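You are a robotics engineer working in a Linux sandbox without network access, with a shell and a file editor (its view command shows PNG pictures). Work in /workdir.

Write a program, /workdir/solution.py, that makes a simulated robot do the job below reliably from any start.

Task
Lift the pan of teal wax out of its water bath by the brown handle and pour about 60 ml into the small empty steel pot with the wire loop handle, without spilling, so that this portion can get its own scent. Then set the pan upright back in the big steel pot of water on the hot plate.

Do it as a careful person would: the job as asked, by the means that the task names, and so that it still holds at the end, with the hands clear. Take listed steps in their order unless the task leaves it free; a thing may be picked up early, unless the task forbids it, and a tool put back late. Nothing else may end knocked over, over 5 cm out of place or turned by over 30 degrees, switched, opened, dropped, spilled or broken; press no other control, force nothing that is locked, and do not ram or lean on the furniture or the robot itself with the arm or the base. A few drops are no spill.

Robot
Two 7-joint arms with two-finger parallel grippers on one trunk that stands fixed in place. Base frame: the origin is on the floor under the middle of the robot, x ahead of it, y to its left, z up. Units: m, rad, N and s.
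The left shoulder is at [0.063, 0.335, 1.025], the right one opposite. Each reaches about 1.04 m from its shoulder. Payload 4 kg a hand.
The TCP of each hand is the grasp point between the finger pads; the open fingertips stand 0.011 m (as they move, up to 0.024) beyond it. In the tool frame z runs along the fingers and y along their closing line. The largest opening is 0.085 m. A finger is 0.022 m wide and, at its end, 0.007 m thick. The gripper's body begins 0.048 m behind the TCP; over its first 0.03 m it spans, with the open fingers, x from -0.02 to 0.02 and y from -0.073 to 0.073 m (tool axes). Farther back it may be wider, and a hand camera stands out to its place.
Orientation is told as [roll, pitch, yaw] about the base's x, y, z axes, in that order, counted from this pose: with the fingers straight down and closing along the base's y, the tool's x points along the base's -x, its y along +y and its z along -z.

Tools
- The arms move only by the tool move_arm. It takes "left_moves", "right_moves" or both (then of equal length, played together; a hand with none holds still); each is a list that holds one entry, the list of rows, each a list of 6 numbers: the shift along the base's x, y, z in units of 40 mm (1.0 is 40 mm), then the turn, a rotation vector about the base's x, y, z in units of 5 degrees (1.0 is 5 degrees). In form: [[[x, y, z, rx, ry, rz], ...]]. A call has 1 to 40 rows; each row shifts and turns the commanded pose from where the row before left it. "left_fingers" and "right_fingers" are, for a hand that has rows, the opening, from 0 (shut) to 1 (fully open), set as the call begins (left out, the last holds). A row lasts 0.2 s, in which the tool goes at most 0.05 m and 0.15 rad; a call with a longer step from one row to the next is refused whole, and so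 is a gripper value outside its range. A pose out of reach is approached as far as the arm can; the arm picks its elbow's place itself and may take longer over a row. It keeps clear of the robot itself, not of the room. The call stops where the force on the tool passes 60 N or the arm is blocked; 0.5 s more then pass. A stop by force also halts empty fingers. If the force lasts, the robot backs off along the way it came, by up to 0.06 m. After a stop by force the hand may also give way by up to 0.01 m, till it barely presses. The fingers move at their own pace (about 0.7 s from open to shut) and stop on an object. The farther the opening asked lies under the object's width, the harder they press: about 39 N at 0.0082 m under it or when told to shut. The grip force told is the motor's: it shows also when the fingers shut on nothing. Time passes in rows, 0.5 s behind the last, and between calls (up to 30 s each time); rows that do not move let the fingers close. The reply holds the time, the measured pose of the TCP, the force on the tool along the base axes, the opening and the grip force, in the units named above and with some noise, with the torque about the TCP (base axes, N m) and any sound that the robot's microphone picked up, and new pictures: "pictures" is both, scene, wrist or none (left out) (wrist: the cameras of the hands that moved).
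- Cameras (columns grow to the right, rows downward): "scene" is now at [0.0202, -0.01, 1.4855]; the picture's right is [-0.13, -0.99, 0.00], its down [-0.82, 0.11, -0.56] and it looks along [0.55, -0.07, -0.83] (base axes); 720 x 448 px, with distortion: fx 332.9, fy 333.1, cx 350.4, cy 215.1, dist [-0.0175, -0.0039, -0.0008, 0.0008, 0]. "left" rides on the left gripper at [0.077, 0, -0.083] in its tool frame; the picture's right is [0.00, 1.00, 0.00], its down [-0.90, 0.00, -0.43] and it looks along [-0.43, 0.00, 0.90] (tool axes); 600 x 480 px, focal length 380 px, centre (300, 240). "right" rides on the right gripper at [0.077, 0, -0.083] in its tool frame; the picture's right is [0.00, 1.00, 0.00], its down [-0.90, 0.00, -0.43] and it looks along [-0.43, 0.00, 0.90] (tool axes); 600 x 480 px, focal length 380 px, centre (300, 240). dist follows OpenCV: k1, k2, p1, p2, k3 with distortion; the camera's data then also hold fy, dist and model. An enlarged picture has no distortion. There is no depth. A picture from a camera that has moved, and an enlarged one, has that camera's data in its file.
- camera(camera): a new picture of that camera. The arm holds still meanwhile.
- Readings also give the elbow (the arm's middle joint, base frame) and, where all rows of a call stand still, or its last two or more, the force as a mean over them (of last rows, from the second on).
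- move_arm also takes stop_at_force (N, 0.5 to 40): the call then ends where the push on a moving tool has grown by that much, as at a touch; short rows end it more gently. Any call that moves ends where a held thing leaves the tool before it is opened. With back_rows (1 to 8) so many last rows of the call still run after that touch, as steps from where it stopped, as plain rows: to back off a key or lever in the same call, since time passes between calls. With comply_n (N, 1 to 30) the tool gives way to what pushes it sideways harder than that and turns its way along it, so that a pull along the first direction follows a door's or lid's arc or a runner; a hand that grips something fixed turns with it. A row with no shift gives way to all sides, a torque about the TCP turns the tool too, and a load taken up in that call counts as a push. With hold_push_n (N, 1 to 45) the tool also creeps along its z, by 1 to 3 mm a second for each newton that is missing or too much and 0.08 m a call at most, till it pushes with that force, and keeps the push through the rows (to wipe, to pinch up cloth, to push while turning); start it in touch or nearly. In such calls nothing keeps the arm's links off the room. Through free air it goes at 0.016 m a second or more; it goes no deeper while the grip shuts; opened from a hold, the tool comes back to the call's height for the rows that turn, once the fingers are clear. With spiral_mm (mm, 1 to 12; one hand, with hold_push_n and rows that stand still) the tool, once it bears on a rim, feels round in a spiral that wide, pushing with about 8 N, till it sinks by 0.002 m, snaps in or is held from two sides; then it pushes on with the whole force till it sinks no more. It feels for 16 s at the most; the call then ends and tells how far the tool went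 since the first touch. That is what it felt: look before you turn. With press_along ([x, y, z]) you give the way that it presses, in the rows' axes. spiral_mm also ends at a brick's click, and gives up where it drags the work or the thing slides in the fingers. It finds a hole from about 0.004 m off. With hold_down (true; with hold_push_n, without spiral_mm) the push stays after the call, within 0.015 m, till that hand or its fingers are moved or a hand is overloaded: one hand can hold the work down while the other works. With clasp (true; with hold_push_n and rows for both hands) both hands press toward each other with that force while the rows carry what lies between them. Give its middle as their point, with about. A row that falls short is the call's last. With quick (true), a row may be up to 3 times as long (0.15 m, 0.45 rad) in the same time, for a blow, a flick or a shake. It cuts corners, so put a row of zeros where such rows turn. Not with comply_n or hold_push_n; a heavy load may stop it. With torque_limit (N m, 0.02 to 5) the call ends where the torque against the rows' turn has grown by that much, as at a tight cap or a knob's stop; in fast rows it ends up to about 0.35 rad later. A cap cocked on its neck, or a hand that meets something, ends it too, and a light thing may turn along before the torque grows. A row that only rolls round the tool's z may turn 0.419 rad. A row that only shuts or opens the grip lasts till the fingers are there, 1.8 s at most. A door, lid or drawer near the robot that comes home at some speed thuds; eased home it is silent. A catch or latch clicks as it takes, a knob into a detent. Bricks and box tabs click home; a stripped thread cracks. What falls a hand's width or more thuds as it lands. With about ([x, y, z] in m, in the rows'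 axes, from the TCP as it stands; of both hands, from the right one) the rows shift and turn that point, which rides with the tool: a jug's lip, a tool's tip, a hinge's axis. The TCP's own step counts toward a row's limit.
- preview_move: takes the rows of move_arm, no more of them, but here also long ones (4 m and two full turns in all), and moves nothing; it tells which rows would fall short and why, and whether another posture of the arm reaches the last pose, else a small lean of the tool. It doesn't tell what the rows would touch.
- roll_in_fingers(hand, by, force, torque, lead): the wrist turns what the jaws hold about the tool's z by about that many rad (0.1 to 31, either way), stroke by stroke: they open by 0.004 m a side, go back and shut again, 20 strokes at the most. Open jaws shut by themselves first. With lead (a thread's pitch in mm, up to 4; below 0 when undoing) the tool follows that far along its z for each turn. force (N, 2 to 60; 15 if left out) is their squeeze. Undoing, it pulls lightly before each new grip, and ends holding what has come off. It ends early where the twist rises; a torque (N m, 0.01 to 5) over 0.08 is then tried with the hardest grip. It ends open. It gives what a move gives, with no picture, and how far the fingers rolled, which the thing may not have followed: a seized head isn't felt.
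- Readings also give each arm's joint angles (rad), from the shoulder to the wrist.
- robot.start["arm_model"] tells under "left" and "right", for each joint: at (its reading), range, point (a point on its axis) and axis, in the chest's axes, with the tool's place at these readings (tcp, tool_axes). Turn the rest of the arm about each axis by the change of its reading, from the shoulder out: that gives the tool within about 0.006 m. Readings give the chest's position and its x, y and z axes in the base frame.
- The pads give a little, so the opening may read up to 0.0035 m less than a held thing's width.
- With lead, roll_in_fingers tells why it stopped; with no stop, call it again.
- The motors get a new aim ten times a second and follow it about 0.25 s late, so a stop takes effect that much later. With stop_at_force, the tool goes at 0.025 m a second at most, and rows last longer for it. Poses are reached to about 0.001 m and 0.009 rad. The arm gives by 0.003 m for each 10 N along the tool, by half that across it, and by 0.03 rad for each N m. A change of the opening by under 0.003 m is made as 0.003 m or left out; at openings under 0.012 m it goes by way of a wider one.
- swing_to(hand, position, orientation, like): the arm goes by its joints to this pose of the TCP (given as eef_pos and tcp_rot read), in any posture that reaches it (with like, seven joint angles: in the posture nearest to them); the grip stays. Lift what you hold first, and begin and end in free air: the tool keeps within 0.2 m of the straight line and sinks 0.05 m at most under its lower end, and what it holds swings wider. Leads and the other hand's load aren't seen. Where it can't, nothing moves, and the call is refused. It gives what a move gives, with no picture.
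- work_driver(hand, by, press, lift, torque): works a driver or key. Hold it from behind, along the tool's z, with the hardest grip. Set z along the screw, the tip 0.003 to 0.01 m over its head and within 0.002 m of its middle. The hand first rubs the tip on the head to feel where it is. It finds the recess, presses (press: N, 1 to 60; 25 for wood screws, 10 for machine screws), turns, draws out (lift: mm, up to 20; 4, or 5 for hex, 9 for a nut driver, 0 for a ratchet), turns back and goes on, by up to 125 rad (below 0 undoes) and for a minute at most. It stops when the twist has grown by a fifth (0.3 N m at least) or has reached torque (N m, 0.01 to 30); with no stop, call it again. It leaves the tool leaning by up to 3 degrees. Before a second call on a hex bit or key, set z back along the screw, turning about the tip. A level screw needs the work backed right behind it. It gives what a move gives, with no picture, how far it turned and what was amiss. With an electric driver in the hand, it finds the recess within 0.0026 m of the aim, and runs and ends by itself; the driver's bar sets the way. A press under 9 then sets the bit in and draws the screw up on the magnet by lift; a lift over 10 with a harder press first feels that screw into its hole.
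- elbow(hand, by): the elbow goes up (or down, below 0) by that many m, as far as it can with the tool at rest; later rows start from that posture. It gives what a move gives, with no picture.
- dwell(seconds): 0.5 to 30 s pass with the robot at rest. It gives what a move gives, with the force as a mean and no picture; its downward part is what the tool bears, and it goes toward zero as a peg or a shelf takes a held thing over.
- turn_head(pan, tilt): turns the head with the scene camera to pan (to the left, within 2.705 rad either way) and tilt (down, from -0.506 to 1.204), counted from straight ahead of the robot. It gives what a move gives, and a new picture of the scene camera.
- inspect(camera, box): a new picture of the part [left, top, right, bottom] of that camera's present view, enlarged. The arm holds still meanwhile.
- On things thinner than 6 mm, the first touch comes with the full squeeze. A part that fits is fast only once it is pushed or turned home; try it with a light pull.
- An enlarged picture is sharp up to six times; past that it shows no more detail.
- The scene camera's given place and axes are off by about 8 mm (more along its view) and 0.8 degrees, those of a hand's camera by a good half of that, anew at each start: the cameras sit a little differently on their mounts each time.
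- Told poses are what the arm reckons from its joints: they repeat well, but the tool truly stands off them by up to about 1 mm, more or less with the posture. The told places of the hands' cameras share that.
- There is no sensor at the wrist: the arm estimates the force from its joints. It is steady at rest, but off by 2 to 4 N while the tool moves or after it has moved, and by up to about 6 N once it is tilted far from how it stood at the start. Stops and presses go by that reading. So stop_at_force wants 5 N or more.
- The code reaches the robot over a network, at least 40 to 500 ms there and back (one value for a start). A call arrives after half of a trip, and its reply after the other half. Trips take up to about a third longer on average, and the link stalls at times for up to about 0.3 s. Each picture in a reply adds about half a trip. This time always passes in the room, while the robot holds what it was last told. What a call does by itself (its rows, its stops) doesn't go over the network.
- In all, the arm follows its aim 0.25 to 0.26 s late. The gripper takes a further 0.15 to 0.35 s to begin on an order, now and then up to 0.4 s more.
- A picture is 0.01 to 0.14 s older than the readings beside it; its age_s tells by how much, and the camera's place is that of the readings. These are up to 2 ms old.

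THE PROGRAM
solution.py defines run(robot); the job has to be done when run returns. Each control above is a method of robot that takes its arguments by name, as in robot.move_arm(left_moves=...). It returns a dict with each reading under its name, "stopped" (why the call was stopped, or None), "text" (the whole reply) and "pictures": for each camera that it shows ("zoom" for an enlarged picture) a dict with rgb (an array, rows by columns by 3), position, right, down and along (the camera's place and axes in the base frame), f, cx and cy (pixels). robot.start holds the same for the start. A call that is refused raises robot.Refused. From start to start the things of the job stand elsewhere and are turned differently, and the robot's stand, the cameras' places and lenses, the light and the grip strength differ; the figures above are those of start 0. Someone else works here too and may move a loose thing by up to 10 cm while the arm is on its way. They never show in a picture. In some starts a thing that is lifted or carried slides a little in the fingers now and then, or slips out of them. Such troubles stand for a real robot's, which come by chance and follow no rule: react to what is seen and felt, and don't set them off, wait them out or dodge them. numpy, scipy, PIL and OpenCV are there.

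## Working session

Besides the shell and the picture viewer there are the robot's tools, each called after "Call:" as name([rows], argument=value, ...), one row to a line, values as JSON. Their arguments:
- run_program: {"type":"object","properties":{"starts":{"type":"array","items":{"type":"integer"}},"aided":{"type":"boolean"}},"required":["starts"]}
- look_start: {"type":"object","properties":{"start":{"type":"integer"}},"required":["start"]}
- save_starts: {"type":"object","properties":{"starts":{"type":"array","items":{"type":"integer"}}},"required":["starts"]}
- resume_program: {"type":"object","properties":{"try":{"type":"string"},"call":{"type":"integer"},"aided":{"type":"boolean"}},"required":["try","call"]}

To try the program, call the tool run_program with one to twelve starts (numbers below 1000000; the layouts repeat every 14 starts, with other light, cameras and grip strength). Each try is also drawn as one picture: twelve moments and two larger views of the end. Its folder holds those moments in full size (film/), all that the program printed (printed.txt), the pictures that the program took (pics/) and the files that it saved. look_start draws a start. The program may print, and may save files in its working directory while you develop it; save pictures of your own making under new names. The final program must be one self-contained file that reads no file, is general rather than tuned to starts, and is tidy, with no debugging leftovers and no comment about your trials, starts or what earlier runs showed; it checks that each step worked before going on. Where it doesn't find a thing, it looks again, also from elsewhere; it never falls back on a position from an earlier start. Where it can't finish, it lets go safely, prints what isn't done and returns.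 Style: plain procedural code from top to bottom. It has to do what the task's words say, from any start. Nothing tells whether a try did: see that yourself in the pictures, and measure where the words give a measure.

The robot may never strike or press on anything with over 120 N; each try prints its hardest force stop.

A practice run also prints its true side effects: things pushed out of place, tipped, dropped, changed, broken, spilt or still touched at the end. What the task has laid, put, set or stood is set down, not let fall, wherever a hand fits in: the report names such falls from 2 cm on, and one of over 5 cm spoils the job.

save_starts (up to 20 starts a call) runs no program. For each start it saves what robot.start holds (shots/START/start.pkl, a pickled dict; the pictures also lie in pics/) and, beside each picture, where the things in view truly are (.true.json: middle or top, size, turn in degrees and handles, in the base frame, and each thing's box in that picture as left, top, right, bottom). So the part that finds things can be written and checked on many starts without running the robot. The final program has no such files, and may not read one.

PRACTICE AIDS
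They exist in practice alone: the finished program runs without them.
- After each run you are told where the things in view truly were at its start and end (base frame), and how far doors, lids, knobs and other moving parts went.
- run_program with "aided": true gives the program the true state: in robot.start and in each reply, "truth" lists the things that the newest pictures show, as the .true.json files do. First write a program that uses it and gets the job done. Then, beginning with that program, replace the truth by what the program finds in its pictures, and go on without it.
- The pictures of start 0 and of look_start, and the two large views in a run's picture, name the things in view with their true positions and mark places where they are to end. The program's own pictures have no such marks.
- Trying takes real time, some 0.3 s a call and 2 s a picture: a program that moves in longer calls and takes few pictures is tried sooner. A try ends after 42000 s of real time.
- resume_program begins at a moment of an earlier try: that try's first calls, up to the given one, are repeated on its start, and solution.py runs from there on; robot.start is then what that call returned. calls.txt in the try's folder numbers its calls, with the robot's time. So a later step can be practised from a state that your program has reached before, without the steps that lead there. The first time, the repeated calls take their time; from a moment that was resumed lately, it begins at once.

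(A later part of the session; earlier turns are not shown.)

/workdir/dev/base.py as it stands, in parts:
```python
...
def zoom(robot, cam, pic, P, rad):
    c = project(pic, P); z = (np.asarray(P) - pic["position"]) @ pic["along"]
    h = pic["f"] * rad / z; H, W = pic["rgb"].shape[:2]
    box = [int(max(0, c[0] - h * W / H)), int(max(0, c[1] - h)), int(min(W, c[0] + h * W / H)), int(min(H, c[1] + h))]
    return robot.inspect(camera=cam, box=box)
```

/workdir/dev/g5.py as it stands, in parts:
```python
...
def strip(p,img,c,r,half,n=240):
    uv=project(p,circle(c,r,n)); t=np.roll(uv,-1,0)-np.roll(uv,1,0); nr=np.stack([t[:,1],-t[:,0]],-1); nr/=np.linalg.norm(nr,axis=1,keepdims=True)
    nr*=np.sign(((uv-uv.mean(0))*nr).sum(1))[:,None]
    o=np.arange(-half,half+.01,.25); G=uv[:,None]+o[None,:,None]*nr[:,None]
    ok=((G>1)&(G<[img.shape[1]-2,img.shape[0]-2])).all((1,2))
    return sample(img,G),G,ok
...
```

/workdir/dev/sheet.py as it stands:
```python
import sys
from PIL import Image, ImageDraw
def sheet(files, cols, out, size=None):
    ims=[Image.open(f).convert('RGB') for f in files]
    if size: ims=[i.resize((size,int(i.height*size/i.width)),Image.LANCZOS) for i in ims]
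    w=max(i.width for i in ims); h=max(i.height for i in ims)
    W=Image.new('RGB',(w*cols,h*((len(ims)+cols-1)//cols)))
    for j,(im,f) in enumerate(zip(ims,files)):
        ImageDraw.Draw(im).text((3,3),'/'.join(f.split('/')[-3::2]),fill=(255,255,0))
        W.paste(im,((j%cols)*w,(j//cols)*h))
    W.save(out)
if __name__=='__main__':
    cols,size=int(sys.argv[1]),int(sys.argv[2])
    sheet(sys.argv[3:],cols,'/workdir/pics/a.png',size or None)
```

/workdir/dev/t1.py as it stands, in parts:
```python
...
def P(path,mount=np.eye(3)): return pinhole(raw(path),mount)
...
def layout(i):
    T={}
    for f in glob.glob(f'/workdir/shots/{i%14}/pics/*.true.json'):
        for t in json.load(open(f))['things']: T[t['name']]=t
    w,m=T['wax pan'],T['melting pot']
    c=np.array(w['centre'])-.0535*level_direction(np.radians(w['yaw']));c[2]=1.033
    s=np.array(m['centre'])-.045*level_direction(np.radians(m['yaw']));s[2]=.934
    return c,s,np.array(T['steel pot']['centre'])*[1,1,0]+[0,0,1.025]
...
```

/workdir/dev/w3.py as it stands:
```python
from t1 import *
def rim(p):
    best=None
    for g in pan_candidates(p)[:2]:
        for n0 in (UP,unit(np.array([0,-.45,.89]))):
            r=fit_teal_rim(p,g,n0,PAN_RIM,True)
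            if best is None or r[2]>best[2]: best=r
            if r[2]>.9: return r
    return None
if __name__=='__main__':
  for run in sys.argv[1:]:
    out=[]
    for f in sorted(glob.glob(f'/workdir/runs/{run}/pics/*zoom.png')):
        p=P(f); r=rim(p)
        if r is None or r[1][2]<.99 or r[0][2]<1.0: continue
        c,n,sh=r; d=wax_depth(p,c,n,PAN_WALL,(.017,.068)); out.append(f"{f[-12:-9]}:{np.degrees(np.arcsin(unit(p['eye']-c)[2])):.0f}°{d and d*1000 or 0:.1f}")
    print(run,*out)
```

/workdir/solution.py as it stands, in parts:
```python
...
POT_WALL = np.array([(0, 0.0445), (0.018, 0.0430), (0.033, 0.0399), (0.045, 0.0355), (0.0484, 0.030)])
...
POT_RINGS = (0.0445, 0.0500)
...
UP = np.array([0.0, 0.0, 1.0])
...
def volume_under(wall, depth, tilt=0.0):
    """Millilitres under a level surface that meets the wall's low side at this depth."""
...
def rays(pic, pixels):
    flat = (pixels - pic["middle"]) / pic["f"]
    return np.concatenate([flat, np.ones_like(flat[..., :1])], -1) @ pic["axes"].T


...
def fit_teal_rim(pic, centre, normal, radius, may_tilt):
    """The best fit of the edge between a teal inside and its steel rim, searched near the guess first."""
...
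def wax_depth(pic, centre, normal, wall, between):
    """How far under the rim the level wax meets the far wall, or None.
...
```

View /workdir/pics/a.png

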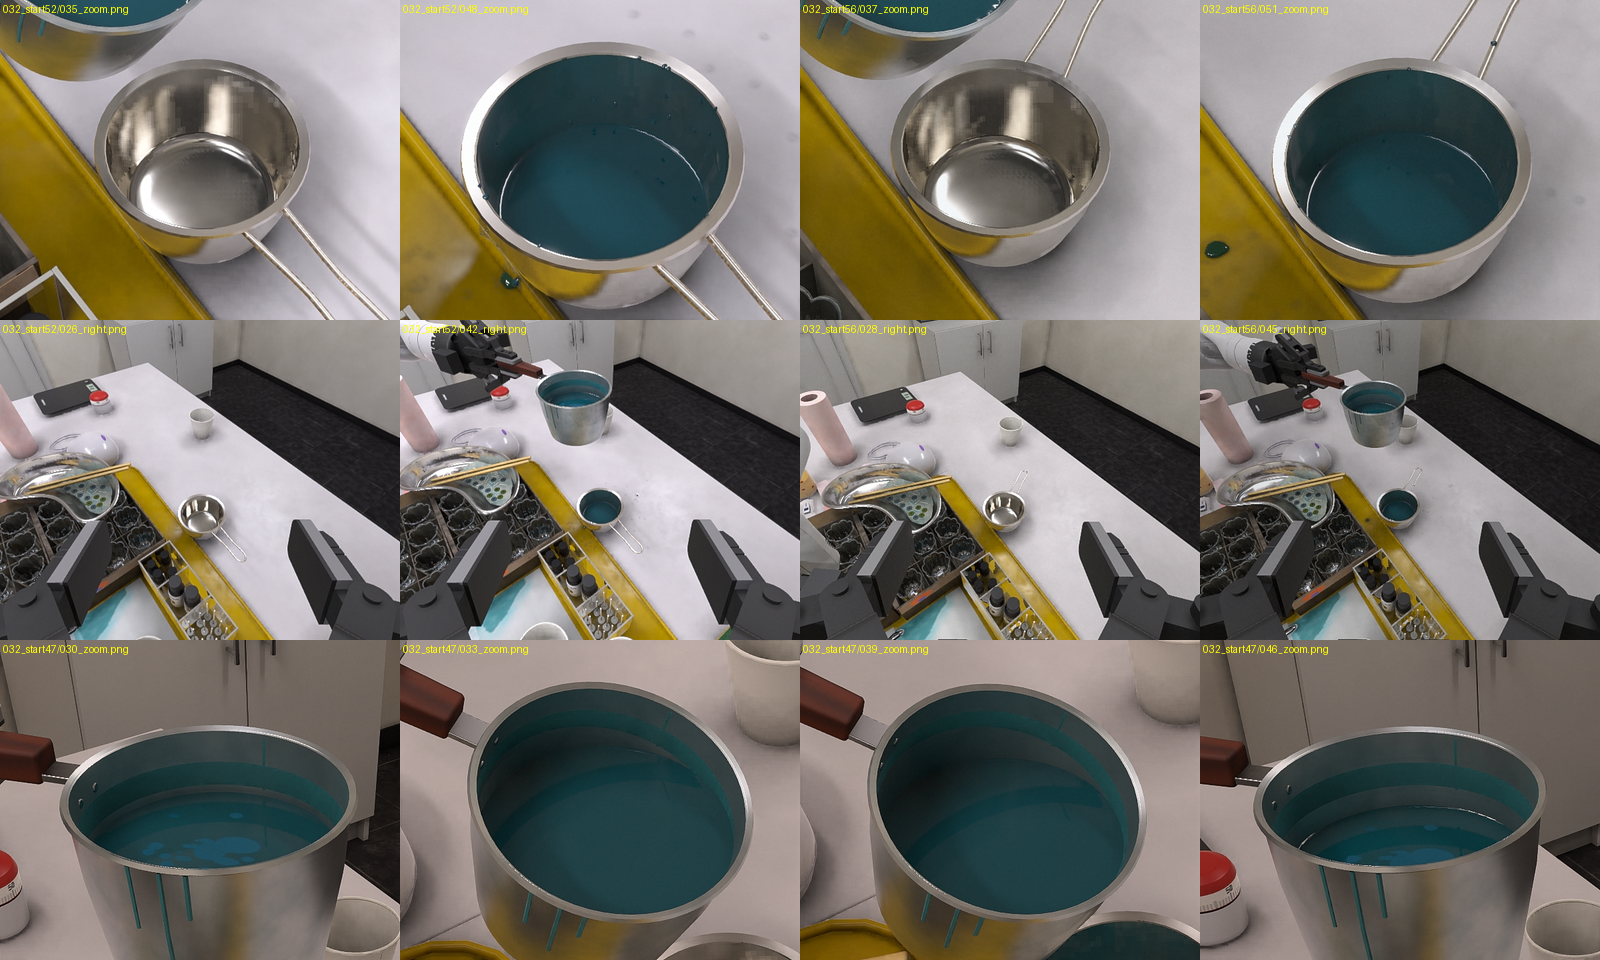

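Call:
run_program(starts=[1400,28001,70002,140003,210004,350005,420006,560007,630008,770009,840010,980013])

```text
start 1400: the program ran to its end; ended at 99 s after 61 calls; force stops 0; side effects: none; picture: runs/033_start1400/film.png
truly, at the start (base frame, m): wax pan middle [0.395, -0.009, 0.998], turned 76.0 degrees; melting pot middle [0.843, 0.287, 0.909], turned 30.0 degrees; water bath top [0.381, -0.078, 0.953], turned -90.0 degrees; steel pot middle [0.381, -0.078, 0.987], turned -90.0 degrees; hot plate middle [0.381, -0.078, 0.915], turned -90.0 degrees; flower glass middle [0.429, 0.229, 0.913], turned -52.0 degrees; flower glass middle [0.372, 0.228, 0.913], turned -88.0 degrees; flower glass middle [0.428, 0.287, 0.913], turned -46.0 degrees; flower glass middle [0.371, 0.287, 0.913], turned -73.0 degrees; heat dial middle [0.291, -0.089, 0.912], turned to 0.0 degrees (shut 0.0, open 210.0); flower glass middle [0.486, 0.23, 0.913], turned -87.0 degrees; flower glass middle [0.485, 0.288, 0.913], turned -78.0 degrees; front glass carton middle [0.422, 0.332, 0.912], turned -89.0 degrees; flower glass middle [0.427, 0.345, 0.913], turned -79.0 degrees; flower glass middle [0.37, 0.345, 0.913], turned -77.0 degrees; stirring spoon middle [0.41, 0.17, 0.887], turned 2.0 degrees
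truly, at the end (base frame, m): wax pan middle [0.397, -0.015, 0.998], turned 76.0 degrees; melting pot middle [0.843, 0.287, 0.909], turned 30.0 degrees; water bath top [0.381, -0.078, 0.953], turned -90.0 degrees; flower glass middle [0.428, 0.287, 0.913], turned -46.0 degrees; flower glass middle [0.485, 0.288, 0.913], turned -78.0 degrees; flower glass middle [0.429, 0.229, 0.913], turned -52.0 degrees; flower glass middle [0.486, 0.23, 0.913], turned -87.0 degrees; flower glass middle [0.427, 0.345, 0.913], turned -79.0 degrees; flower glass middle [0.371, 0.287, 0.913], turned -73.0 degrees; used wick tab middle [0.624, 0.337, 0.958], turned -90.0 degrees; flower glass middle [0.484, 0.346, 0.913], turned -87.0 degrees; used wick tab middle [0.62, 0.351, 0.958], turned -90.0 degrees; flower glass middle [0.372, 0.228, 0.913], turned -88.0 degrees; front glass carton middle [0.422, 0.332, 0.912], turned -89.0 degrees; chopstick middle [0.618, 0.408, 0.974], turned -28.0 degrees; used wick tab middle [0.637, 0.335, 0.958], turned -90.0 degrees
truly, parts that move: heat dial turns from 0 (shut) to 210 (open) degrees: 0 at the start, 0 to 0 on the way, 0 at the end
Poured about 62 ml; the pan is back in its bath.

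start 28001: the program ran to its end; ended at 107 s after 63 calls; force stops 0; side effects: none; picture: runs/033_start28001/film.png
truly, at the start (base frame, m): wax pan middle [0.345, 0.041, 0.998], turned 76.0 degrees; melting pot middle [0.919, 0.019, 0.909], turned -87.0 degrees; water bath top [0.331, -0.028, 0.953], turned -90.0 degrees; steel pot middle [0.331, -0.028, 0.987], turned -90.0 degrees; glitter tube cap middle [0.536, -0.081, 0.951], turned -90.0 degrees; glue stick middle [0.483, -0.084, 0.925], turned -17.0 degrees; glue stick middle [0.469, -0.079, 0.923], turned -42.0 degrees; glue stick middle [0.469, -0.065, 0.927], turned -23.0 degrees; glue stick middle [0.497, -0.079, 0.927], turned -69.0 degrees; glue stick middle [0.483, -0.07, 0.925], turned -9.0 degrees; glitter tube cap middle [0.54, -0.065, 0.951], turned -90.0 degrees; glue stick middle [0.511, -0.084, 0.926], turned -45.0 degrees; glue stick middle [0.497, -0.065, 0.928], turned -83.0 degrees; glitter tube cap middle [0.534, -0.049, 0.951], turned -90.0 degrees; glue stick middle [0.483, -0.056, 0.925], turned -51.0 degrees; glue stick middle [0.469, -0.051, 0.924], turned -3.0 degrees
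truly, at the end (base frame, m): wax pan middle [0.347, 0.035, 0.998], turned 76.0 degrees; melting pot middle [0.919, 0.019, 0.909], turned -87.0 degrees; water bath top [0.331, -0.028, 0.953], turned -90.0 degrees; flower glass middle [0.436, 0.28, 0.913], turned -87.0 degrees; flower glass middle [0.509, 0.272, 0.913], turned -90.0 degrees; flower glass middle [0.435, 0.338, 0.913], turned -78.0 degrees; flower glass middle [0.379, 0.279, 0.913], turned -52.0 degrees; flower glass middle [0.506, 0.33, 0.913], turned -89.0 degrees; flower glass middle [0.378, 0.337, 0.913], turned -46.0 degrees; fragrance bottle cap middle [0.626, 0.157, 0.964], turned -80.0 degrees; chopstick middle [0.568, 0.458, 0.974], turned -28.0 degrees; flower glass middle [0.566, 0.275, 0.913], turned -59.0 degrees; dye bottle cap middle [0.613, 0.219, 0.932], turned -89.0 degrees; used wick tab middle [0.556, 0.451, 0.958], turned -90.0 degrees; kidney dish middle [0.534, 0.452, 0.965], turned -90.0 degrees; flower glass middle [0.434, 0.396, 0.913], turned -87.0 degrees
Poured about 61 ml; the pan is back in its bath.

start 70002: the program ran to its end; ended at 123 s after 65 calls; force stops 0; side effects: none; picture: runs/033_start70002/film.png
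truly, at the start (base frame, m): wax pan middle [0.395, 0.041, 0.998], turned 76.0 degrees; melting pot middle [0.913, 0.264, 0.909], turned 98.0 degrees; water bath top [0.381, -0.028, 0.953], turned -90.0 degrees; steel pot middle [0.381, -0.028, 0.987], turned -90.0 degrees; glue stick middle [0.519, -0.079, 0.923], turned -42.0 degrees; glue stick middle [0.519, -0.065, 0.927], turned -23.0 degrees; glue stick middle [0.533, -0.084, 0.925], turned -17.0 degrees; glue stick middle [0.533, -0.07, 0.925], turned -9.0 degrees; glitter tube cap middle [0.586, -0.081, 0.951], turned -90.0 degrees; glue stick middle [0.547, -0.079, 0.927], turned -69.0 degrees; glue stick middle [0.519, -0.051, 0.924], turned -3.0 degrees; glue stick middle [0.533, -0.056, 0.925], turned -51.0 degrees; glue stick middle [0.547, -0.065, 0.928], turned -83.0 degrees; glitter tube cap middle [0.59, -0.065, 0.951], turned -90.0 degrees; glue stick middle [0.561, -0.084, 0.926], turned -45.0 degrees; glue stick middle [0.519, -0.036, 0.924], turned -57.0 degrees
truly, at the end (base frame, m): wax pan middle [0.397, 0.035, 0.998], turned 76.0 degrees; melting pot middle [0.913, 0.264, 0.909], turned 98.0 degrees; water bath top [0.381, -0.028, 0.953], turned -90.0 degrees; flower glass middle [0.429, 0.279, 0.913], turned -52.0 degrees; flower glass middle [0.486, 0.28, 0.913], turned -87.0 degrees; flower glass middle [0.428, 0.337, 0.913], turned -46.0 degrees; flower glass middle [0.485, 0.338, 0.913], turned -78.0 degrees; flower glass middle [0.372, 0.278, 0.913], turned -88.0 degrees; flower glass middle [0.371, 0.337, 0.913], turned -73.0 degrees; flower glass middle [0.559, 0.272, 0.913], turned -90.0 degrees; flower glass middle [0.556, 0.33, 0.913], turned -89.0 degrees; front glass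 carton middle [0.422, 0.382, 0.912], turned -89.0 degrees; flower glass middle [0.427, 0.395, 0.913], turned -79.0 degrees; flower glass middle [0.484, 0.396, 0.913], turned -87.0 degrees; used wick tab middle [0.637, 0.385, 0.958], turned -90.0 degrees; flower glass middle [0.37, 0.395, 0.913], turned -77.0 degrees
truly, parts that move: heat dial turns from 0 (shut) to 210 (open) degrees: 0 at the start, 0 to 0 on the way, 0 at the end
Poured about 61 ml; the pan is back in its bath.

start 140003: the program ran to its end; ended at 103 s after 61 calls; force stops 0; side effects: none; picture: runs/033_start140003/film.png
truly, at the start (base frame, m): wax pan middle [0.345, 0.041, 0.998], turned 76.0 degrees; melting pot middle [0.893, 0.147, 0.909], turned -81.0 degrees; water bath top [0.331, -0.028, 0.953], turned -90.0 degrees; steel pot middle [0.331, -0.028, 0.987], turned -90.0 degrees; flower glass middle [0.436, 0.28, 0.913], turned -87.0 degrees; flower glass middle [0.379, 0.279, 0.913], turned -52.0 degrees; flower glass middle [0.509, 0.272, 0.913], turned -90.0 degrees; flower glass middle [0.322, 0.278, 0.913], turned -88.0 degrees; plastic stirrer middle [0.491, 0.029, 0.949], turned 13.0 degrees; stirring spoon middle [0.36, 0.22, 0.887], turned 2.0 degrees; flower glass middle [0.435, 0.338, 0.913], turned -78.0 degrees; flower glass middle [0.378, 0.337, 0.913], turned -46.0 degrees; paper towel middle [0.349, 0.148, 0.881], its own corners [[0.246, 0.242, 0.88], [0.245, 0.057, 0.88], [0.452, 0.055, 0.881], [0.453, 0.24, 0.881]], 100% lying open; fragrance bottle cap middle [0.626, 0.157, 0.964], turned -80.0 degrees; paper towel middle [0.491, 0.144, 0.88], its own corners [[0.39, 0.232, 0.88], [0.395, 0.051, 0.88], [0.593, 0.056, 0.88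], [0.588, 0.237, 0.88]], 100% lying open; flower glass middle [0.506, 0.33, 0.913], turned -89.0 degrees
truly, at the end (base frame, m): wax pan middle [0.347, 0.035, 0.998], turned 75.0 degrees; melting pot middle [0.893, 0.147, 0.909], turned -81.0 degrees; water bath top [0.331, -0.028, 0.953], turned -90.0 degrees; flower glass middle [0.436, 0.28, 0.913], turned -87.0 degrees; used wick tab middle [0.574, 0.387, 0.958], turned -90.0 degrees; used wick tab middle [0.57, 0.401, 0.958], turned -90.0 degrees; flower glass middle [0.509, 0.272, 0.913], turned -90.0 degrees; flower glass middle [0.435, 0.338, 0.913], turned -78.0 degrees; flower glass middle [0.379, 0.279, 0.913], turned -52.0 degrees; flower glass middle [0.506, 0.33, 0.913], turned -89.0 degrees; cut wick end middle [0.584, 0.401, 0.956], turned -52.0 degrees; used wick tab middle [0.572, 0.417, 0.958], turned -90.0 degrees; flower glass middle [0.378, 0.337, 0.913], turned -46.0 degrees; used wick tab middle [0.589, 0.408, 0.958], turned -90.0 degrees; fragrance bottle cap middle [0.626, 0.157, 0.964], turned -80.0 degrees; used wick tab middle [0.563, 0.433, 0.958], turned -90.0 degrees
truly, parts that move: heat dial turns from 0 (shut) to 210 (open) degrees: 0 at the start, 0 to 0 on the way, 0 at the end
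Poured about 64 ml; the pan is back in its bath.

start 210004: the program ran to its end; ended at 112 s after 61 calls; force stops 0; side effects: none; picture: runs/033_start210004/film.png
truly, at the start (base frame, m): wax pan middle [0.395, -0.009, 0.998], turned 76.0 degrees; melting pot middle [0.947, 0.156, 0.909], turned 6.0 degrees; water bath top [0.381, -0.078, 0.953], turned -90.0 degrees; steel pot middle [0.381, -0.078, 0.987], turned -90.0 degrees; flower glass middle [0.429, 0.229, 0.913], turned -52.0 degrees; flower glass middle [0.486, 0.23, 0.913], turned -87.0 degrees; flower glass middle [0.372, 0.228, 0.913], turned -88.0 degrees; stirring spoon middle [0.41, 0.17, 0.887], turned 2.0 degrees; flower glass middle [0.428, 0.287, 0.913], turned -46.0 degrees; paper towel middle [0.399, 0.098, 0.881], its own corners [[0.296, 0.192, 0.88], [0.295, 0.007, 0.88], [0.502, 0.005, 0.881], [0.503, 0.19, 0.881]], 100% lying open; flower glass middle [0.559, 0.222, 0.913], turned -90.0 degrees; flower glass middle [0.485, 0.288, 0.913], turned -78.0 degrees; flower glass middle [0.371, 0.287, 0.913], turned -73.0 degrees; plastic stirrer middle [0.541, -0.021, 0.949], turned 13.0 degrees; hot plate middle [0.381, -0.078, 0.915], turned -90.0 degrees; paper towel middle [0.541, 0.094, 0.88], its own corners [[0.44, 0.182, 0.88], [0.445, 0.001, 0.88], [0.643, 0.006, 0.88], [0.638, 0.187, 0.88]], 100% lying open
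truly, at the end (base frame, m): wax pan middle [0.397, -0.015, 0.998], turned 76.0 degrees; melting pot middle [0.947, 0.156, 0.909], turned 6.0 degrees; water bath top [0.381, -0.078, 0.953], turned -90.0 degrees; flower glass middle [0.428, 0.287, 0.913], turned -46.0 degrees; flower glass middle [0.485, 0.288, 0.913], turned -78.0 degrees; flower glass middle [0.429, 0.229, 0.913], turned -52.0 degrees; flower glass middle [0.486, 0.23, 0.913], turned -87.0 degrees; flower glass middle [0.427, 0.345, 0.913], turned -79.0 degrees; flower glass middle [0.371, 0.287, 0.913], turned -73.0 degrees; flower glass middle [0.484, 0.346, 0.913], turned -87.0 degrees; front glass carton middle [0.422, 0.332, 0.912], turned -89.0 degrees; flower glass middle [0.372, 0.228, 0.913], turned -88.0 degrees; chopstick middle [0.618, 0.408, 0.974], turned -28.0 degrees; used wick tab middle [0.622, 0.367, 0.958], turned -90.0 degrees; used wick tab middle [0.613, 0.383, 0.958], turned -90.0 degrees; kidney dish middle [0.584, 0.402, 0.965], turned -90.0 degrees
truly, parts that move: heat dial turns from 0 (shut) to 210 (open) degrees: 0 at the start, 0 to 0 on the way, 0 at the end
Poured about 64 ml; the pan is back in its bath.

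start 350005: the program ran to its end; ended at 124 s after 63 calls; force stops 0; side effects: none; picture: runs/033_start350005/film.png
truly, at the start (base frame, m): wax pan middle [0.445, -0.059, 0.998], turned 76.0 degrees; melting pot middle [0.885, 0.246, 0.909], turned -65.0 degrees; water bath top [0.431, -0.128, 0.953], turned -90.0 degrees; steel pot middle [0.431, -0.128, 0.987], turned -90.0 degrees; hot plate middle [0.431, -0.128, 0.915], turned -90.0 degrees; heat dial middle [0.341, -0.139, 0.912], turned to 0.0 degrees (shut 0.0, open 210.0); glue stick middle [0.569, -0.165, 0.927], turned -23.0 degrees; glue stick middle [0.569, -0.151, 0.924], turned -3.0 degrees; glue stick middle [0.569, -0.136, 0.924], turned -57.0 degrees; glue stick middle [0.569, -0.179, 0.923], turned -42.0 degrees; glue stick middle [0.583, -0.141, 0.927], turned -56.0 degrees; plastic stirrer middle [0.591, -0.071, 0.949], turned 13.0 degrees; glue stick middle [0.583, -0.17, 0.925], turned -9.0 degrees; glue stick middle [0.583, -0.156, 0.925], turned -51.0 degrees; glue stick middle [0.583, -0.184, 0.925], turned -17.0 degrees; flower glass middle [0.422, 0.178, 0.913], turned -88.0 degrees
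truly, at the end (base frame, m): wax pan middle [0.447, -0.065, 0.998], turned 76.0 degrees; melting pot middle [0.885, 0.246, 0.909], turned -65.0 degrees; water bath top [0.431, -0.128, 0.953], turned -90.0 degrees; flower glass middle [0.477, 0.295, 0.913], turned -79.0 degrees; flower glass middle [0.42, 0.295, 0.913], turned -77.0 degrees; flower glass middle [0.478, 0.237, 0.913], turned -46.0 degrees; flower glass middle [0.421, 0.237, 0.913], turned -73.0 degrees; front glass carton middle [0.472, 0.282, 0.912], turned -89.0 degrees; flower glass middle [0.419, 0.353, 0.913], turned -54.0 degrees; flower glass middle [0.476, 0.354, 0.913], turned -45.0 degrees; flower glass middle [0.534, 0.296, 0.913], turned -87.0 degrees; flower glass middle [0.535, 0.238, 0.913], turned -78.0 degrees; flower glass middle [0.479, 0.179, 0.913], turned -52.0 degrees; flower glass middle [0.422, 0.178, 0.913], turned -88.0 degrees; flower glass middle [0.533, 0.355, 0.913], turned -68.0 degrees; flower glass middle [0.536, 0.18, 0.913], turned -87.0 degrees
truly, parts that move: heat dial turns from 0 (shut) to 210 (open) degrees: 0 at the start, 0 to 0 on the way, 0 at the end; lamp key slides from 0 (shut) to 2 (open) mm: -0 at the start, -0 to -0 on the way, -0 at the end
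Poured about 62 ml; the pan is back in its bath.

start 420006: the program ran to its end; ended at 120 s after 61 calls; force stops 0; side effects: none; picture: runs/033_start420006/film.png
truly, at the start (base frame, m): wax pan middle [0.395, -0.059, 0.998], turned 76.0 degrees; melting pot middle [0.888, 0.082, 0.909], turned -131.0 degrees; water bath top [0.381, -0.128, 0.953], turned -90.0 degrees; steel pot middle [0.381, -0.128, 0.987], turned -90.0 degrees; flower glass middle [0.429, 0.179, 0.913], turned -52.0 degrees; flower glass middle [0.486, 0.18, 0.913], turned -87.0 degrees; flower glass middle [0.372, 0.178, 0.913], turned -88.0 degrees; flower glass middle [0.428, 0.237, 0.913], turned -46.0 degrees; flower glass middle [0.485, 0.238, 0.913], turned -78.0 degrees; flower glass middle [0.371, 0.237, 0.913], turned -73.0 degrees; stirring spoon middle [0.41, 0.12, 0.887], turned 2.0 degrees; flower glass middle [0.559, 0.172, 0.913], turned -90.0 degrees; front glass carton middle [0.422, 0.282, 0.912], turned -89.0 degrees; flower glass middle [0.556, 0.23, 0.913], turned -89.0 degrees; flower glass middle [0.427, 0.295, 0.913], turned -79.0 degrees; flower glass middle [0.484, 0.296, 0.913], turned -87.0 degrees
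truly, at the end (base frame, m): wax pan middle [0.397, -0.068, 0.998], turned 75.0 degrees; melting pot middle [0.888, 0.082, 0.909], turned -131.0 degrees; water bath top [0.381, -0.128, 0.953], turned -90.0 degrees; chopstick middle [0.618, 0.358, 0.974], turned -28.0 degrees; kidney dish middle [0.584, 0.352, 0.965], turned -90.0 degrees; flower glass middle [0.427, 0.295, 0.913], turned -79.0 degrees; flower glass middle [0.428, 0.237, 0.913], turned -46.0 degrees; used wick tab middle [0.62, 0.301, 0.958], turned -90.0 degrees; flower glass middle [0.484, 0.296, 0.913], turned -87.0 degrees; flower glass middle [0.485, 0.238, 0.913], turned -78.0 degrees; used wick tab middle [0.624, 0.287, 0.958], turned -90.0 degrees; used wick tab middle [0.597, 0.368, 0.958], turned -90.0 degrees; used wick tab middle [0.606, 0.351, 0.958], turned -90.0 degrees; chopstick middle [0.629, 0.367, 0.975], turned -30.0 degrees; used wick tab middle [0.622, 0.317, 0.958], turned -90.0 degrees; cut wick end middle [0.614, 0.342, 0.957], turned -5.0 degrees
truly, parts that move: heat dial turns from 0 (shut) to 210 (open) degrees: 0 at the start, 0 to 0 on the way, 0 at the end
Poured about 62 ml; the pan is back in its bath.

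start 560007: the program ran to its end; ended at 101 s after 61 calls; force stops 0; side effects: none; picture: runs/033_start560007/film.png
truly, at the start (base frame, m): wax pan middle [0.345, -0.009, 0.998], turned 76.0 degrees; melting pot middle [0.771, 0.028, 0.909], turned 123.0 degrees; water bath top [0.331, -0.078, 0.953], turned -90.0 degrees; steel pot middle [0.331, -0.078, 0.987], turned -90.0 degrees; glitter tube cap middle [0.536, -0.131, 0.951], turned -90.0 degrees; glue stick middle [0.469, -0.129, 0.923], turned -42.0 degrees; glue stick middle [0.483, -0.134, 0.925], turned -17.0 degrees; glue stick middle [0.469, -0.115, 0.927], turned -23.0 degrees; glue stick middle [0.497, -0.129, 0.927], turned -69.0 degrees; glue stick middle [0.483, -0.12, 0.925], turned -9.0 degrees; glitter tube cap middle [0.54, -0.115, 0.951], turned -90.0 degrees; glue stick middle [0.511, -0.134, 0.926], turned -45.0 degrees; glue stick middle [0.497, -0.115, 0.928], turned -83.0 degrees; glue stick middle [0.469, -0.101, 0.924], turned -3.0 degrees; glitter tube cap middle [0.534, -0.099, 0.951], turned -90.0 degrees; glue stick middle [0.483, -0.106, 0.925], turned -51.0 degrees
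truly, at the end (base frame, m): wax pan middle [0.347, -0.014, 0.998], turned 75.0 degrees; melting pot middle [0.771, 0.028, 0.909], turned 123.0 degrees; water bath top [0.331, -0.078, 0.953], turned -90.0 degrees; used wick tab middle [0.574, 0.337, 0.958], turned -90.0 degrees; used wick tab middle [0.57, 0.351, 0.958], turned -90.0 degrees; chopstick middle [0.568, 0.408, 0.974], turned -28.0 degrees; used wick tab middle [0.572, 0.367, 0.958], turned -90.0 degrees; used wick tab middle [0.563, 0.383, 0.958], turned -90.0 degrees; used wick tab middle [0.589, 0.358, 0.958], turned -90.0 degrees; kidney dish middle [0.534, 0.402, 0.965], turned -90.0 degrees; cut wick end middle [0.564, 0.392, 0.957], turned -5.0 degrees; chopstick middle [0.579, 0.417, 0.975], turned -30.0 degrees; cut wick end middle [0.58, 0.375, 0.957], turned -77.0 degrees; used wick tab middle [0.556, 0.401, 0.958], turned -90.0 degrees; flower glass middle [0.435, 0.288, 0.913], turned -78.0 degrees; flower glass middle [0.436, 0.23, 0.913], turned -87.0 degrees
Poured about 59 ml; the pan is back in its bath.

start 630008: the program ran to its end; ended at 103 s after 61 calls; force stops 0; side effects: none; picture: runs/033_start630008/film.png
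truly, at the start (base frame, m): wax pan middle [0.345, -0.059, 0.998], turned 76.0 degrees; melting pot middle [0.902, -0.079, 0.909], turned -84.0 degrees; steel pot middle [0.331, -0.128, 0.987], turned -90.0 degrees; glue stick middle [0.469, -0.179, 0.923], turned -42.0 degrees; glue stick middle [0.469, -0.165, 0.927], turned -23.0 degrees; glue stick middle [0.483, -0.184, 0.925], turned -17.0 degrees; glue stick middle [0.483, -0.17, 0.925], turned -9.0 degrees; glue stick middle [0.497, -0.179, 0.927], turned -69.0 degrees; glitter tube cap middle [0.536, -0.181, 0.951], turned -90.0 degrees; glue stick middle [0.469, -0.151, 0.924], turned -3.0 degrees; hot plate middle [0.331, -0.128, 0.915], turned -90.0 degrees; glue stick middle [0.483, -0.156, 0.925], turned -51.0 degrees; glue stick middle [0.497, -0.165, 0.928], turned -83.0 degrees; glue stick middle [0.511, -0.184, 0.926], turned -45.0 degrees; glue stick middle [0.469, -0.136, 0.924], turned -57.0 degrees; glue stick middle [0.483, -0.141, 0.927], turned -56.0 degrees
truly, at the end (base frame, m): wax pan middle [0.347, -0.064, 0.998], turned 77.0 degrees; melting pot middle [0.902, -0.079, 0.909], turned -84.0 degrees; water bath top [0.331, -0.128, 0.953], turned -90.0 degrees; chopstick middle [0.568, 0.358, 0.974], turned -28.0 degrees; kidney dish middle [0.534, 0.352, 0.965], turned -90.0 degrees; used wick tab middle [0.57, 0.301, 0.958], turned -90.0 degrees; chopstick middle [0.579, 0.367, 0.975], turned -30.0 degrees; used wick tab middle [0.574, 0.287, 0.958], turned -90.0 degrees; used wick tab middle [0.563, 0.333, 0.958], turned -90.0 degrees; used wick tab middle [0.572, 0.317, 0.958], turned -90.0 degrees; used wick tab middle [0.556, 0.351, 0.958], turned -90.0 degrees; cut wick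 end middle [0.564, 0.342, 0.957], turned -5.0 degrees; used wick tab middle [0.547, 0.368, 0.958], turned -90.0 degrees; used wick tab middle [0.587, 0.285, 0.958], turned -90.0 degrees; used wick tab middle [0.573, 0.357, 0.958], turned -90.0 degrees; wax cake middle [0.573, 0.34, 0.951], turned -90.0 degrees
truly, parts that move: heat dial turns from 0 (shut) to 210 (open) degrees: 0 at the start, 0 to 0 on the way, 0 at the end
Poured about 62 ml; the pan is back in its bath.

start 770009: the program ran to its end; ended at 117 s after 62 calls; force stops 0; side effects: none; picture: runs/033_start770009/film.png
truly, at the start (base frame, m): wax pan middle [0.345, -0.009, 0.998], turned 76.0 degrees; melting pot middle [0.798, 0.301, 0.909], turned 38.0 degrees; water bath top [0.331, -0.078, 0.953], turned -90.0 degrees; steel pot middle [0.331, -0.078, 0.987], turned -90.0 degrees; flower glass middle [0.322, 0.228, 0.913], turned -88.0 degrees; flower glass middle [0.379, 0.229, 0.913], turned -52.0 degrees; stirring spoon middle [0.36, 0.17, 0.887], turned 2.0 degrees; flower glass middle [0.436, 0.23, 0.913], turned -87.0 degrees; paper towel middle [0.349, 0.098, 0.881], its own corners [[0.246, 0.192, 0.88], [0.245, 0.007, 0.88], [0.452, 0.005, 0.881], [0.453, 0.19, 0.881]], 100% lying open; flower glass middle [0.321, 0.287, 0.913], turned -73.0 degrees; flower glass middle [0.378, 0.287, 0.913], turned -46.0 degrees; hot plate middle [0.331, -0.078, 0.915], turned -90.0 degrees; glue stick middle [0.469, -0.115, 0.927], turned -23.0 degrees; flower glass middle [0.435, 0.288, 0.913], turned -78.0 degrees; plastic stirrer middle [0.491, -0.021, 0.949], turned 13.0 degrees; glue stick middle [0.469, -0.101, 0.924], turned -3.0 degrees
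truly, at the end (base frame, m): wax pan middle [0.347, -0.015, 0.998], turned 76.0 degrees; melting pot middle [0.798, 0.301, 0.909], turned 38.0 degrees; water bath top [0.331, -0.078, 0.953], turned -90.0 degrees; chopstick middle [0.568, 0.408, 0.974], turned -28.0 degrees; used wick tab middle [0.563, 0.383, 0.958], turned -90.0 degrees; used wick tab middle [0.597, 0.344, 0.958], turned -90.0 degrees; kidney dish middle [0.534, 0.402, 0.965], turned -90.0 degrees; chopstick middle [0.579, 0.417, 0.975], turned -30.0 degrees; cut wick end middle [0.564, 0.392, 0.957], turned -5.0 degrees; used wick tab middle [0.556, 0.401, 0.958], turned -90.0 degrees; flower glass middle [0.435, 0.288, 0.913], turned -78.0 degrees; flower glass middle [0.436, 0.23, 0.913], turned -87.0 degrees; used wick tab middle [0.547, 0.418, 0.958], turned -90.0 degrees; flower glass middle [0.506, 0.28, 0.913], turned -89.0 degrees; used wick tab middle [0.573, 0.407, 0.958], turned -90.0 degrees; wax cake middle [0.573, 0.39, 0.951], turned -90.0 degrees
truly, parts that move: heat dial turns from 0 (shut) to 210 (open) degrees: 0 at the start, 0 to 0 on the way, 0 at the end
Poured about 64 ml; the pan is back in its bath.

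start 840010: the program ran to its end; ended at 113 s after 62 calls; force stops 0; side effects: none; picture: runs/033_start840010/film.png
truly, at the start (base frame, m): wax pan middle [0.395, 0.041, 0.998], turned 76.0 degrees; melting pot middle [0.802, 0.215, 0.909], turned -91.0 degrees; water bath top [0.381, -0.028, 0.953], turned -90.0 degrees; steel pot middle [0.381, -0.028, 0.987], turned -90.0 degrees; hot plate middle [0.381, -0.028, 0.915], turned -90.0 degrees; heat dial middle [0.291, -0.039, 0.912], turned to 0.0 degrees (shut 0.0, open 210.0); glue stick middle [0.519, -0.065, 0.927], turned -23.0 degrees; glue stick middle [0.519, -0.079, 0.923], turned -42.0 degrees; glue stick middle [0.519, -0.051, 0.924], turned -3.0 degrees; glue stick middle [0.519, -0.036, 0.924], turned -57.0 degrees; glue stick middle [0.533, -0.07, 0.925], turned -9.0 degrees; glue stick middle [0.533, -0.041, 0.927], turned -56.0 degrees; glue stick middle [0.533, -0.084, 0.925], turned -17.0 degrees; glue stick middle [0.533, -0.056, 0.925], turned -51.0 degrees; plastic stirrer middle [0.541, 0.029, 0.949], turned 13.0 degrees; glue stick middle [0.547, -0.065, 0.928], turned -83.0 degrees
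truly, at the end (base frame, m): wax pan middle [0.397, 0.034, 0.998], turned 75.0 degrees; melting pot middle [0.802, 0.215, 0.909], turned -91.0 degrees; water bath top [0.381, -0.028, 0.953], turned -90.0 degrees; flower glass middle [0.429, 0.279, 0.913], turned -52.0 degrees; flower glass middle [0.486, 0.28, 0.913], turned -87.0 degrees; flower glass middle [0.428, 0.337, 0.913], turned -46.0 degrees; flower glass middle [0.485, 0.338, 0.913], turned -78.0 degrees; flower glass middle [0.372, 0.278, 0.913], turned -88.0 degrees; flower glass middle [0.371, 0.337, 0.913], turned -73.0 degrees; flower glass middle [0.559, 0.272, 0.913], turned -90.0 degrees; flower glass middle [0.556, 0.33, 0.913], turned -89.0 degrees; front glass carton middle [0.422, 0.382, 0.912], turned -89.0 degrees; flower glass middle [0.427, 0.395, 0.913], turned -79.0 degrees; flower glass middle [0.484, 0.396, 0.913], turned -87.0 degrees; flower glass middle [0.37, 0.395, 0.913], turned -77.0 degrees; stirring spoon middle [0.41, 0.22, 0.887], turned 2.0 degrees
truly, parts that move: heat dial turns from 0 (shut) to 210 (open) degrees: 0 at the start, 0 to 0 on the way, 0 at the end
Poured about 58 ml; the pan is back in its bath.

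start 980013: the program ran to its end; ended at 103 s after 62 calls; force stops 0; side effects: none; picture: runs/033_start980013/film.png
truly, at the start (base frame, m): wax pan middle [0.345, -0.058, 0.998], turned 76.0 degrees; melting pot middle [0.779, 0.148, 0.909], turned 178.0 degrees; water bath top [0.331, -0.128, 0.953], turned -90.0 degrees; steel pot middle [0.331, -0.128, 0.987], turned -90.0 degrees; flower glass middle [0.436, 0.18, 0.913], turned -87.0 degrees; glue stick middle [0.469, -0.165, 0.927], turned -23.0 degrees; glue stick middle [0.469, -0.179, 0.923], turned -42.0 degrees; flower glass middle [0.379, 0.179, 0.913], turned -52.0 degrees; glue stick middle [0.483, -0.184, 0.925], turned -17.0 degrees; glitter tube cap middle [0.536, -0.181, 0.951], turned -90.0 degrees; glue stick middle [0.483, -0.17, 0.925], turned -9.0 degrees; flower glass middle [0.435, 0.238, 0.913], turned -78.0 degrees; glue stick middle [0.497, -0.179, 0.927], turned -69.0 degrees; glue stick middle [0.469, -0.15, 0.924], turned -3.0 degrees; flower glass middle [0.509, 0.172, 0.913], turned -90.0 degrees; flower glass middle [0.378, 0.237, 0.913], turned -46.0 degrees
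truly, at the end (base frame, m): wax pan middle [0.347, -0.066, 0.998], turned 76.0 degrees; melting pot middle [0.779, 0.148, 0.909], turned 178.0 degrees; water bath top [0.331, -0.128, 0.953], turned -90.0 degrees; chopstick middle [0.568, 0.358, 0.974], turned -28.0 degrees; used wick tab middle [0.57, 0.301, 0.958], turned -90.0 degrees; kidney dish middle [0.534, 0.352, 0.965], turned -90.0 degrees; chopstick middle [0.578, 0.367, 0.975], turned -30.0 degrees; used wick tab middle [0.574, 0.287, 0.958], turned -90.0 degrees; used wick tab middle [0.563, 0.333, 0.958], turned -90.0 degrees; used wick tab middle [0.572, 0.317, 0.958], turned -90.0 degrees; used wick tab middle [0.556, 0.352, 0.958], turned -90.0 degrees; cut wick end middle [0.564, 0.342, 0.957], turned -5.0 degrees; used wick tab middle [0.547, 0.368, 0.958], turned -90.0 degrees; used wick tab middle [0.587, 0.285, 0.958], turned -90.0 degrees; used wick tab middle [0.589, 0.308, 0.958], turned -90.0 degrees; used wick tab middle [0.597, 0.294, 0.958], turned -90.0 degrees
truly, parts that move: heat dial turns from 0 (shut) to 210 (open) degrees: 0 at the start, 0 to 0 on the way, 0 at the end
Poured about 60 ml; the pan is back in its bath.
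```

```bash
cd /workdir/dev; cat > v33.py <<'E'
from t1 import *
from w3 import rim
from sheet import sheet
starts=[1400,28001,70002,140003,210004,350005,420006,560007,630008,770009,840010,980013]
files=[];ends=[]
for s in starts:
    run=f'033_start{s}'
    c0,pot,b=layout(s)
    zs=sorted(glob.glob(f'/workdir/runs/{run}/pics/*zoom.png'))
    found=[]
    for f in zs:
        p=P(f)
        mid=rays(p,np.array(p['rgb'].shape[1::-1])/2.)
        hit=p['eye']+mid*(0.934-p['eye'][2])/mid[2]
        if np.linalg.norm(hit[:2]-pot[:2])<0.06 and p['f']>1500:
            c,n,sh=fit_teal_rim(p,hit,UP,POT_RINGS[0],False)
            if sh>0.5:
                d=wax_depth(p,c,UP,POT_WALL,(0.018,0.047))
                found.append((f,float(round(sh,2)),d and float(round(volume_under(POT_WALL,d),1))))
    print(s,[(f[-12:-9],sh,v) for f,sh,v in found[-1:]],open(f'/workdir/runs/{run}/printed.txt').read().strip())
    if found: files.append(found[-1][0])
    ends.append(sorted(glob.glob(f'/workdir/runs/{run}/pics/*right.png'))[-1])
sheet(files,4,'/workdir/pics/pots33.png',400)
sheet(ends,4,'/workdir/pics/ends33.png',400)
E
python3 v33.py; cd ..; for d in runs/033_*; do cmp $d/solution.py solution.py; done; echo compared
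```

```text
1400 [('047', 0.89, 59.7)] Poured about 62 ml; the pan is back in its bath.
28001 [('049', 0.92, 59.7)] Poured about 61 ml; the pan is back in its bath.
70002 [('053', 0.89, 60.7)] Poured about 61 ml; the pan is back in its bath.
140003 [('047', 0.91, 52.9)] Poured about 64 ml; the pan is back in its bath.
210004 [('048', 0.91, 61.6)] Poured about 64 ml; the pan is back in its bath.
350005 [('052', 0.91, 57.2)] Poured about 62 ml; the pan is back in its bath.
420006 [('048', 0.83, 61.2)] Poured about 62 ml; the pan is back in its bath.
560007 [('047', 0.91, 57.7)] Poured about 59 ml; the pan is back in its bath.
630008 [('048', 0.88, 59.2)] Poured about 62 ml; the pan is back in its bath.
770009 [('049', 0.88, 56.8)] Poured about 64 ml; the pan is back in its bath.
840010 [('049', 0.92, 58.7)] Poured about 58 ml; the pan is back in its bath.
980013 [('048', 0.92, 55.8)] Poured about 60 ml; the pan is back in its bath.
compared
```

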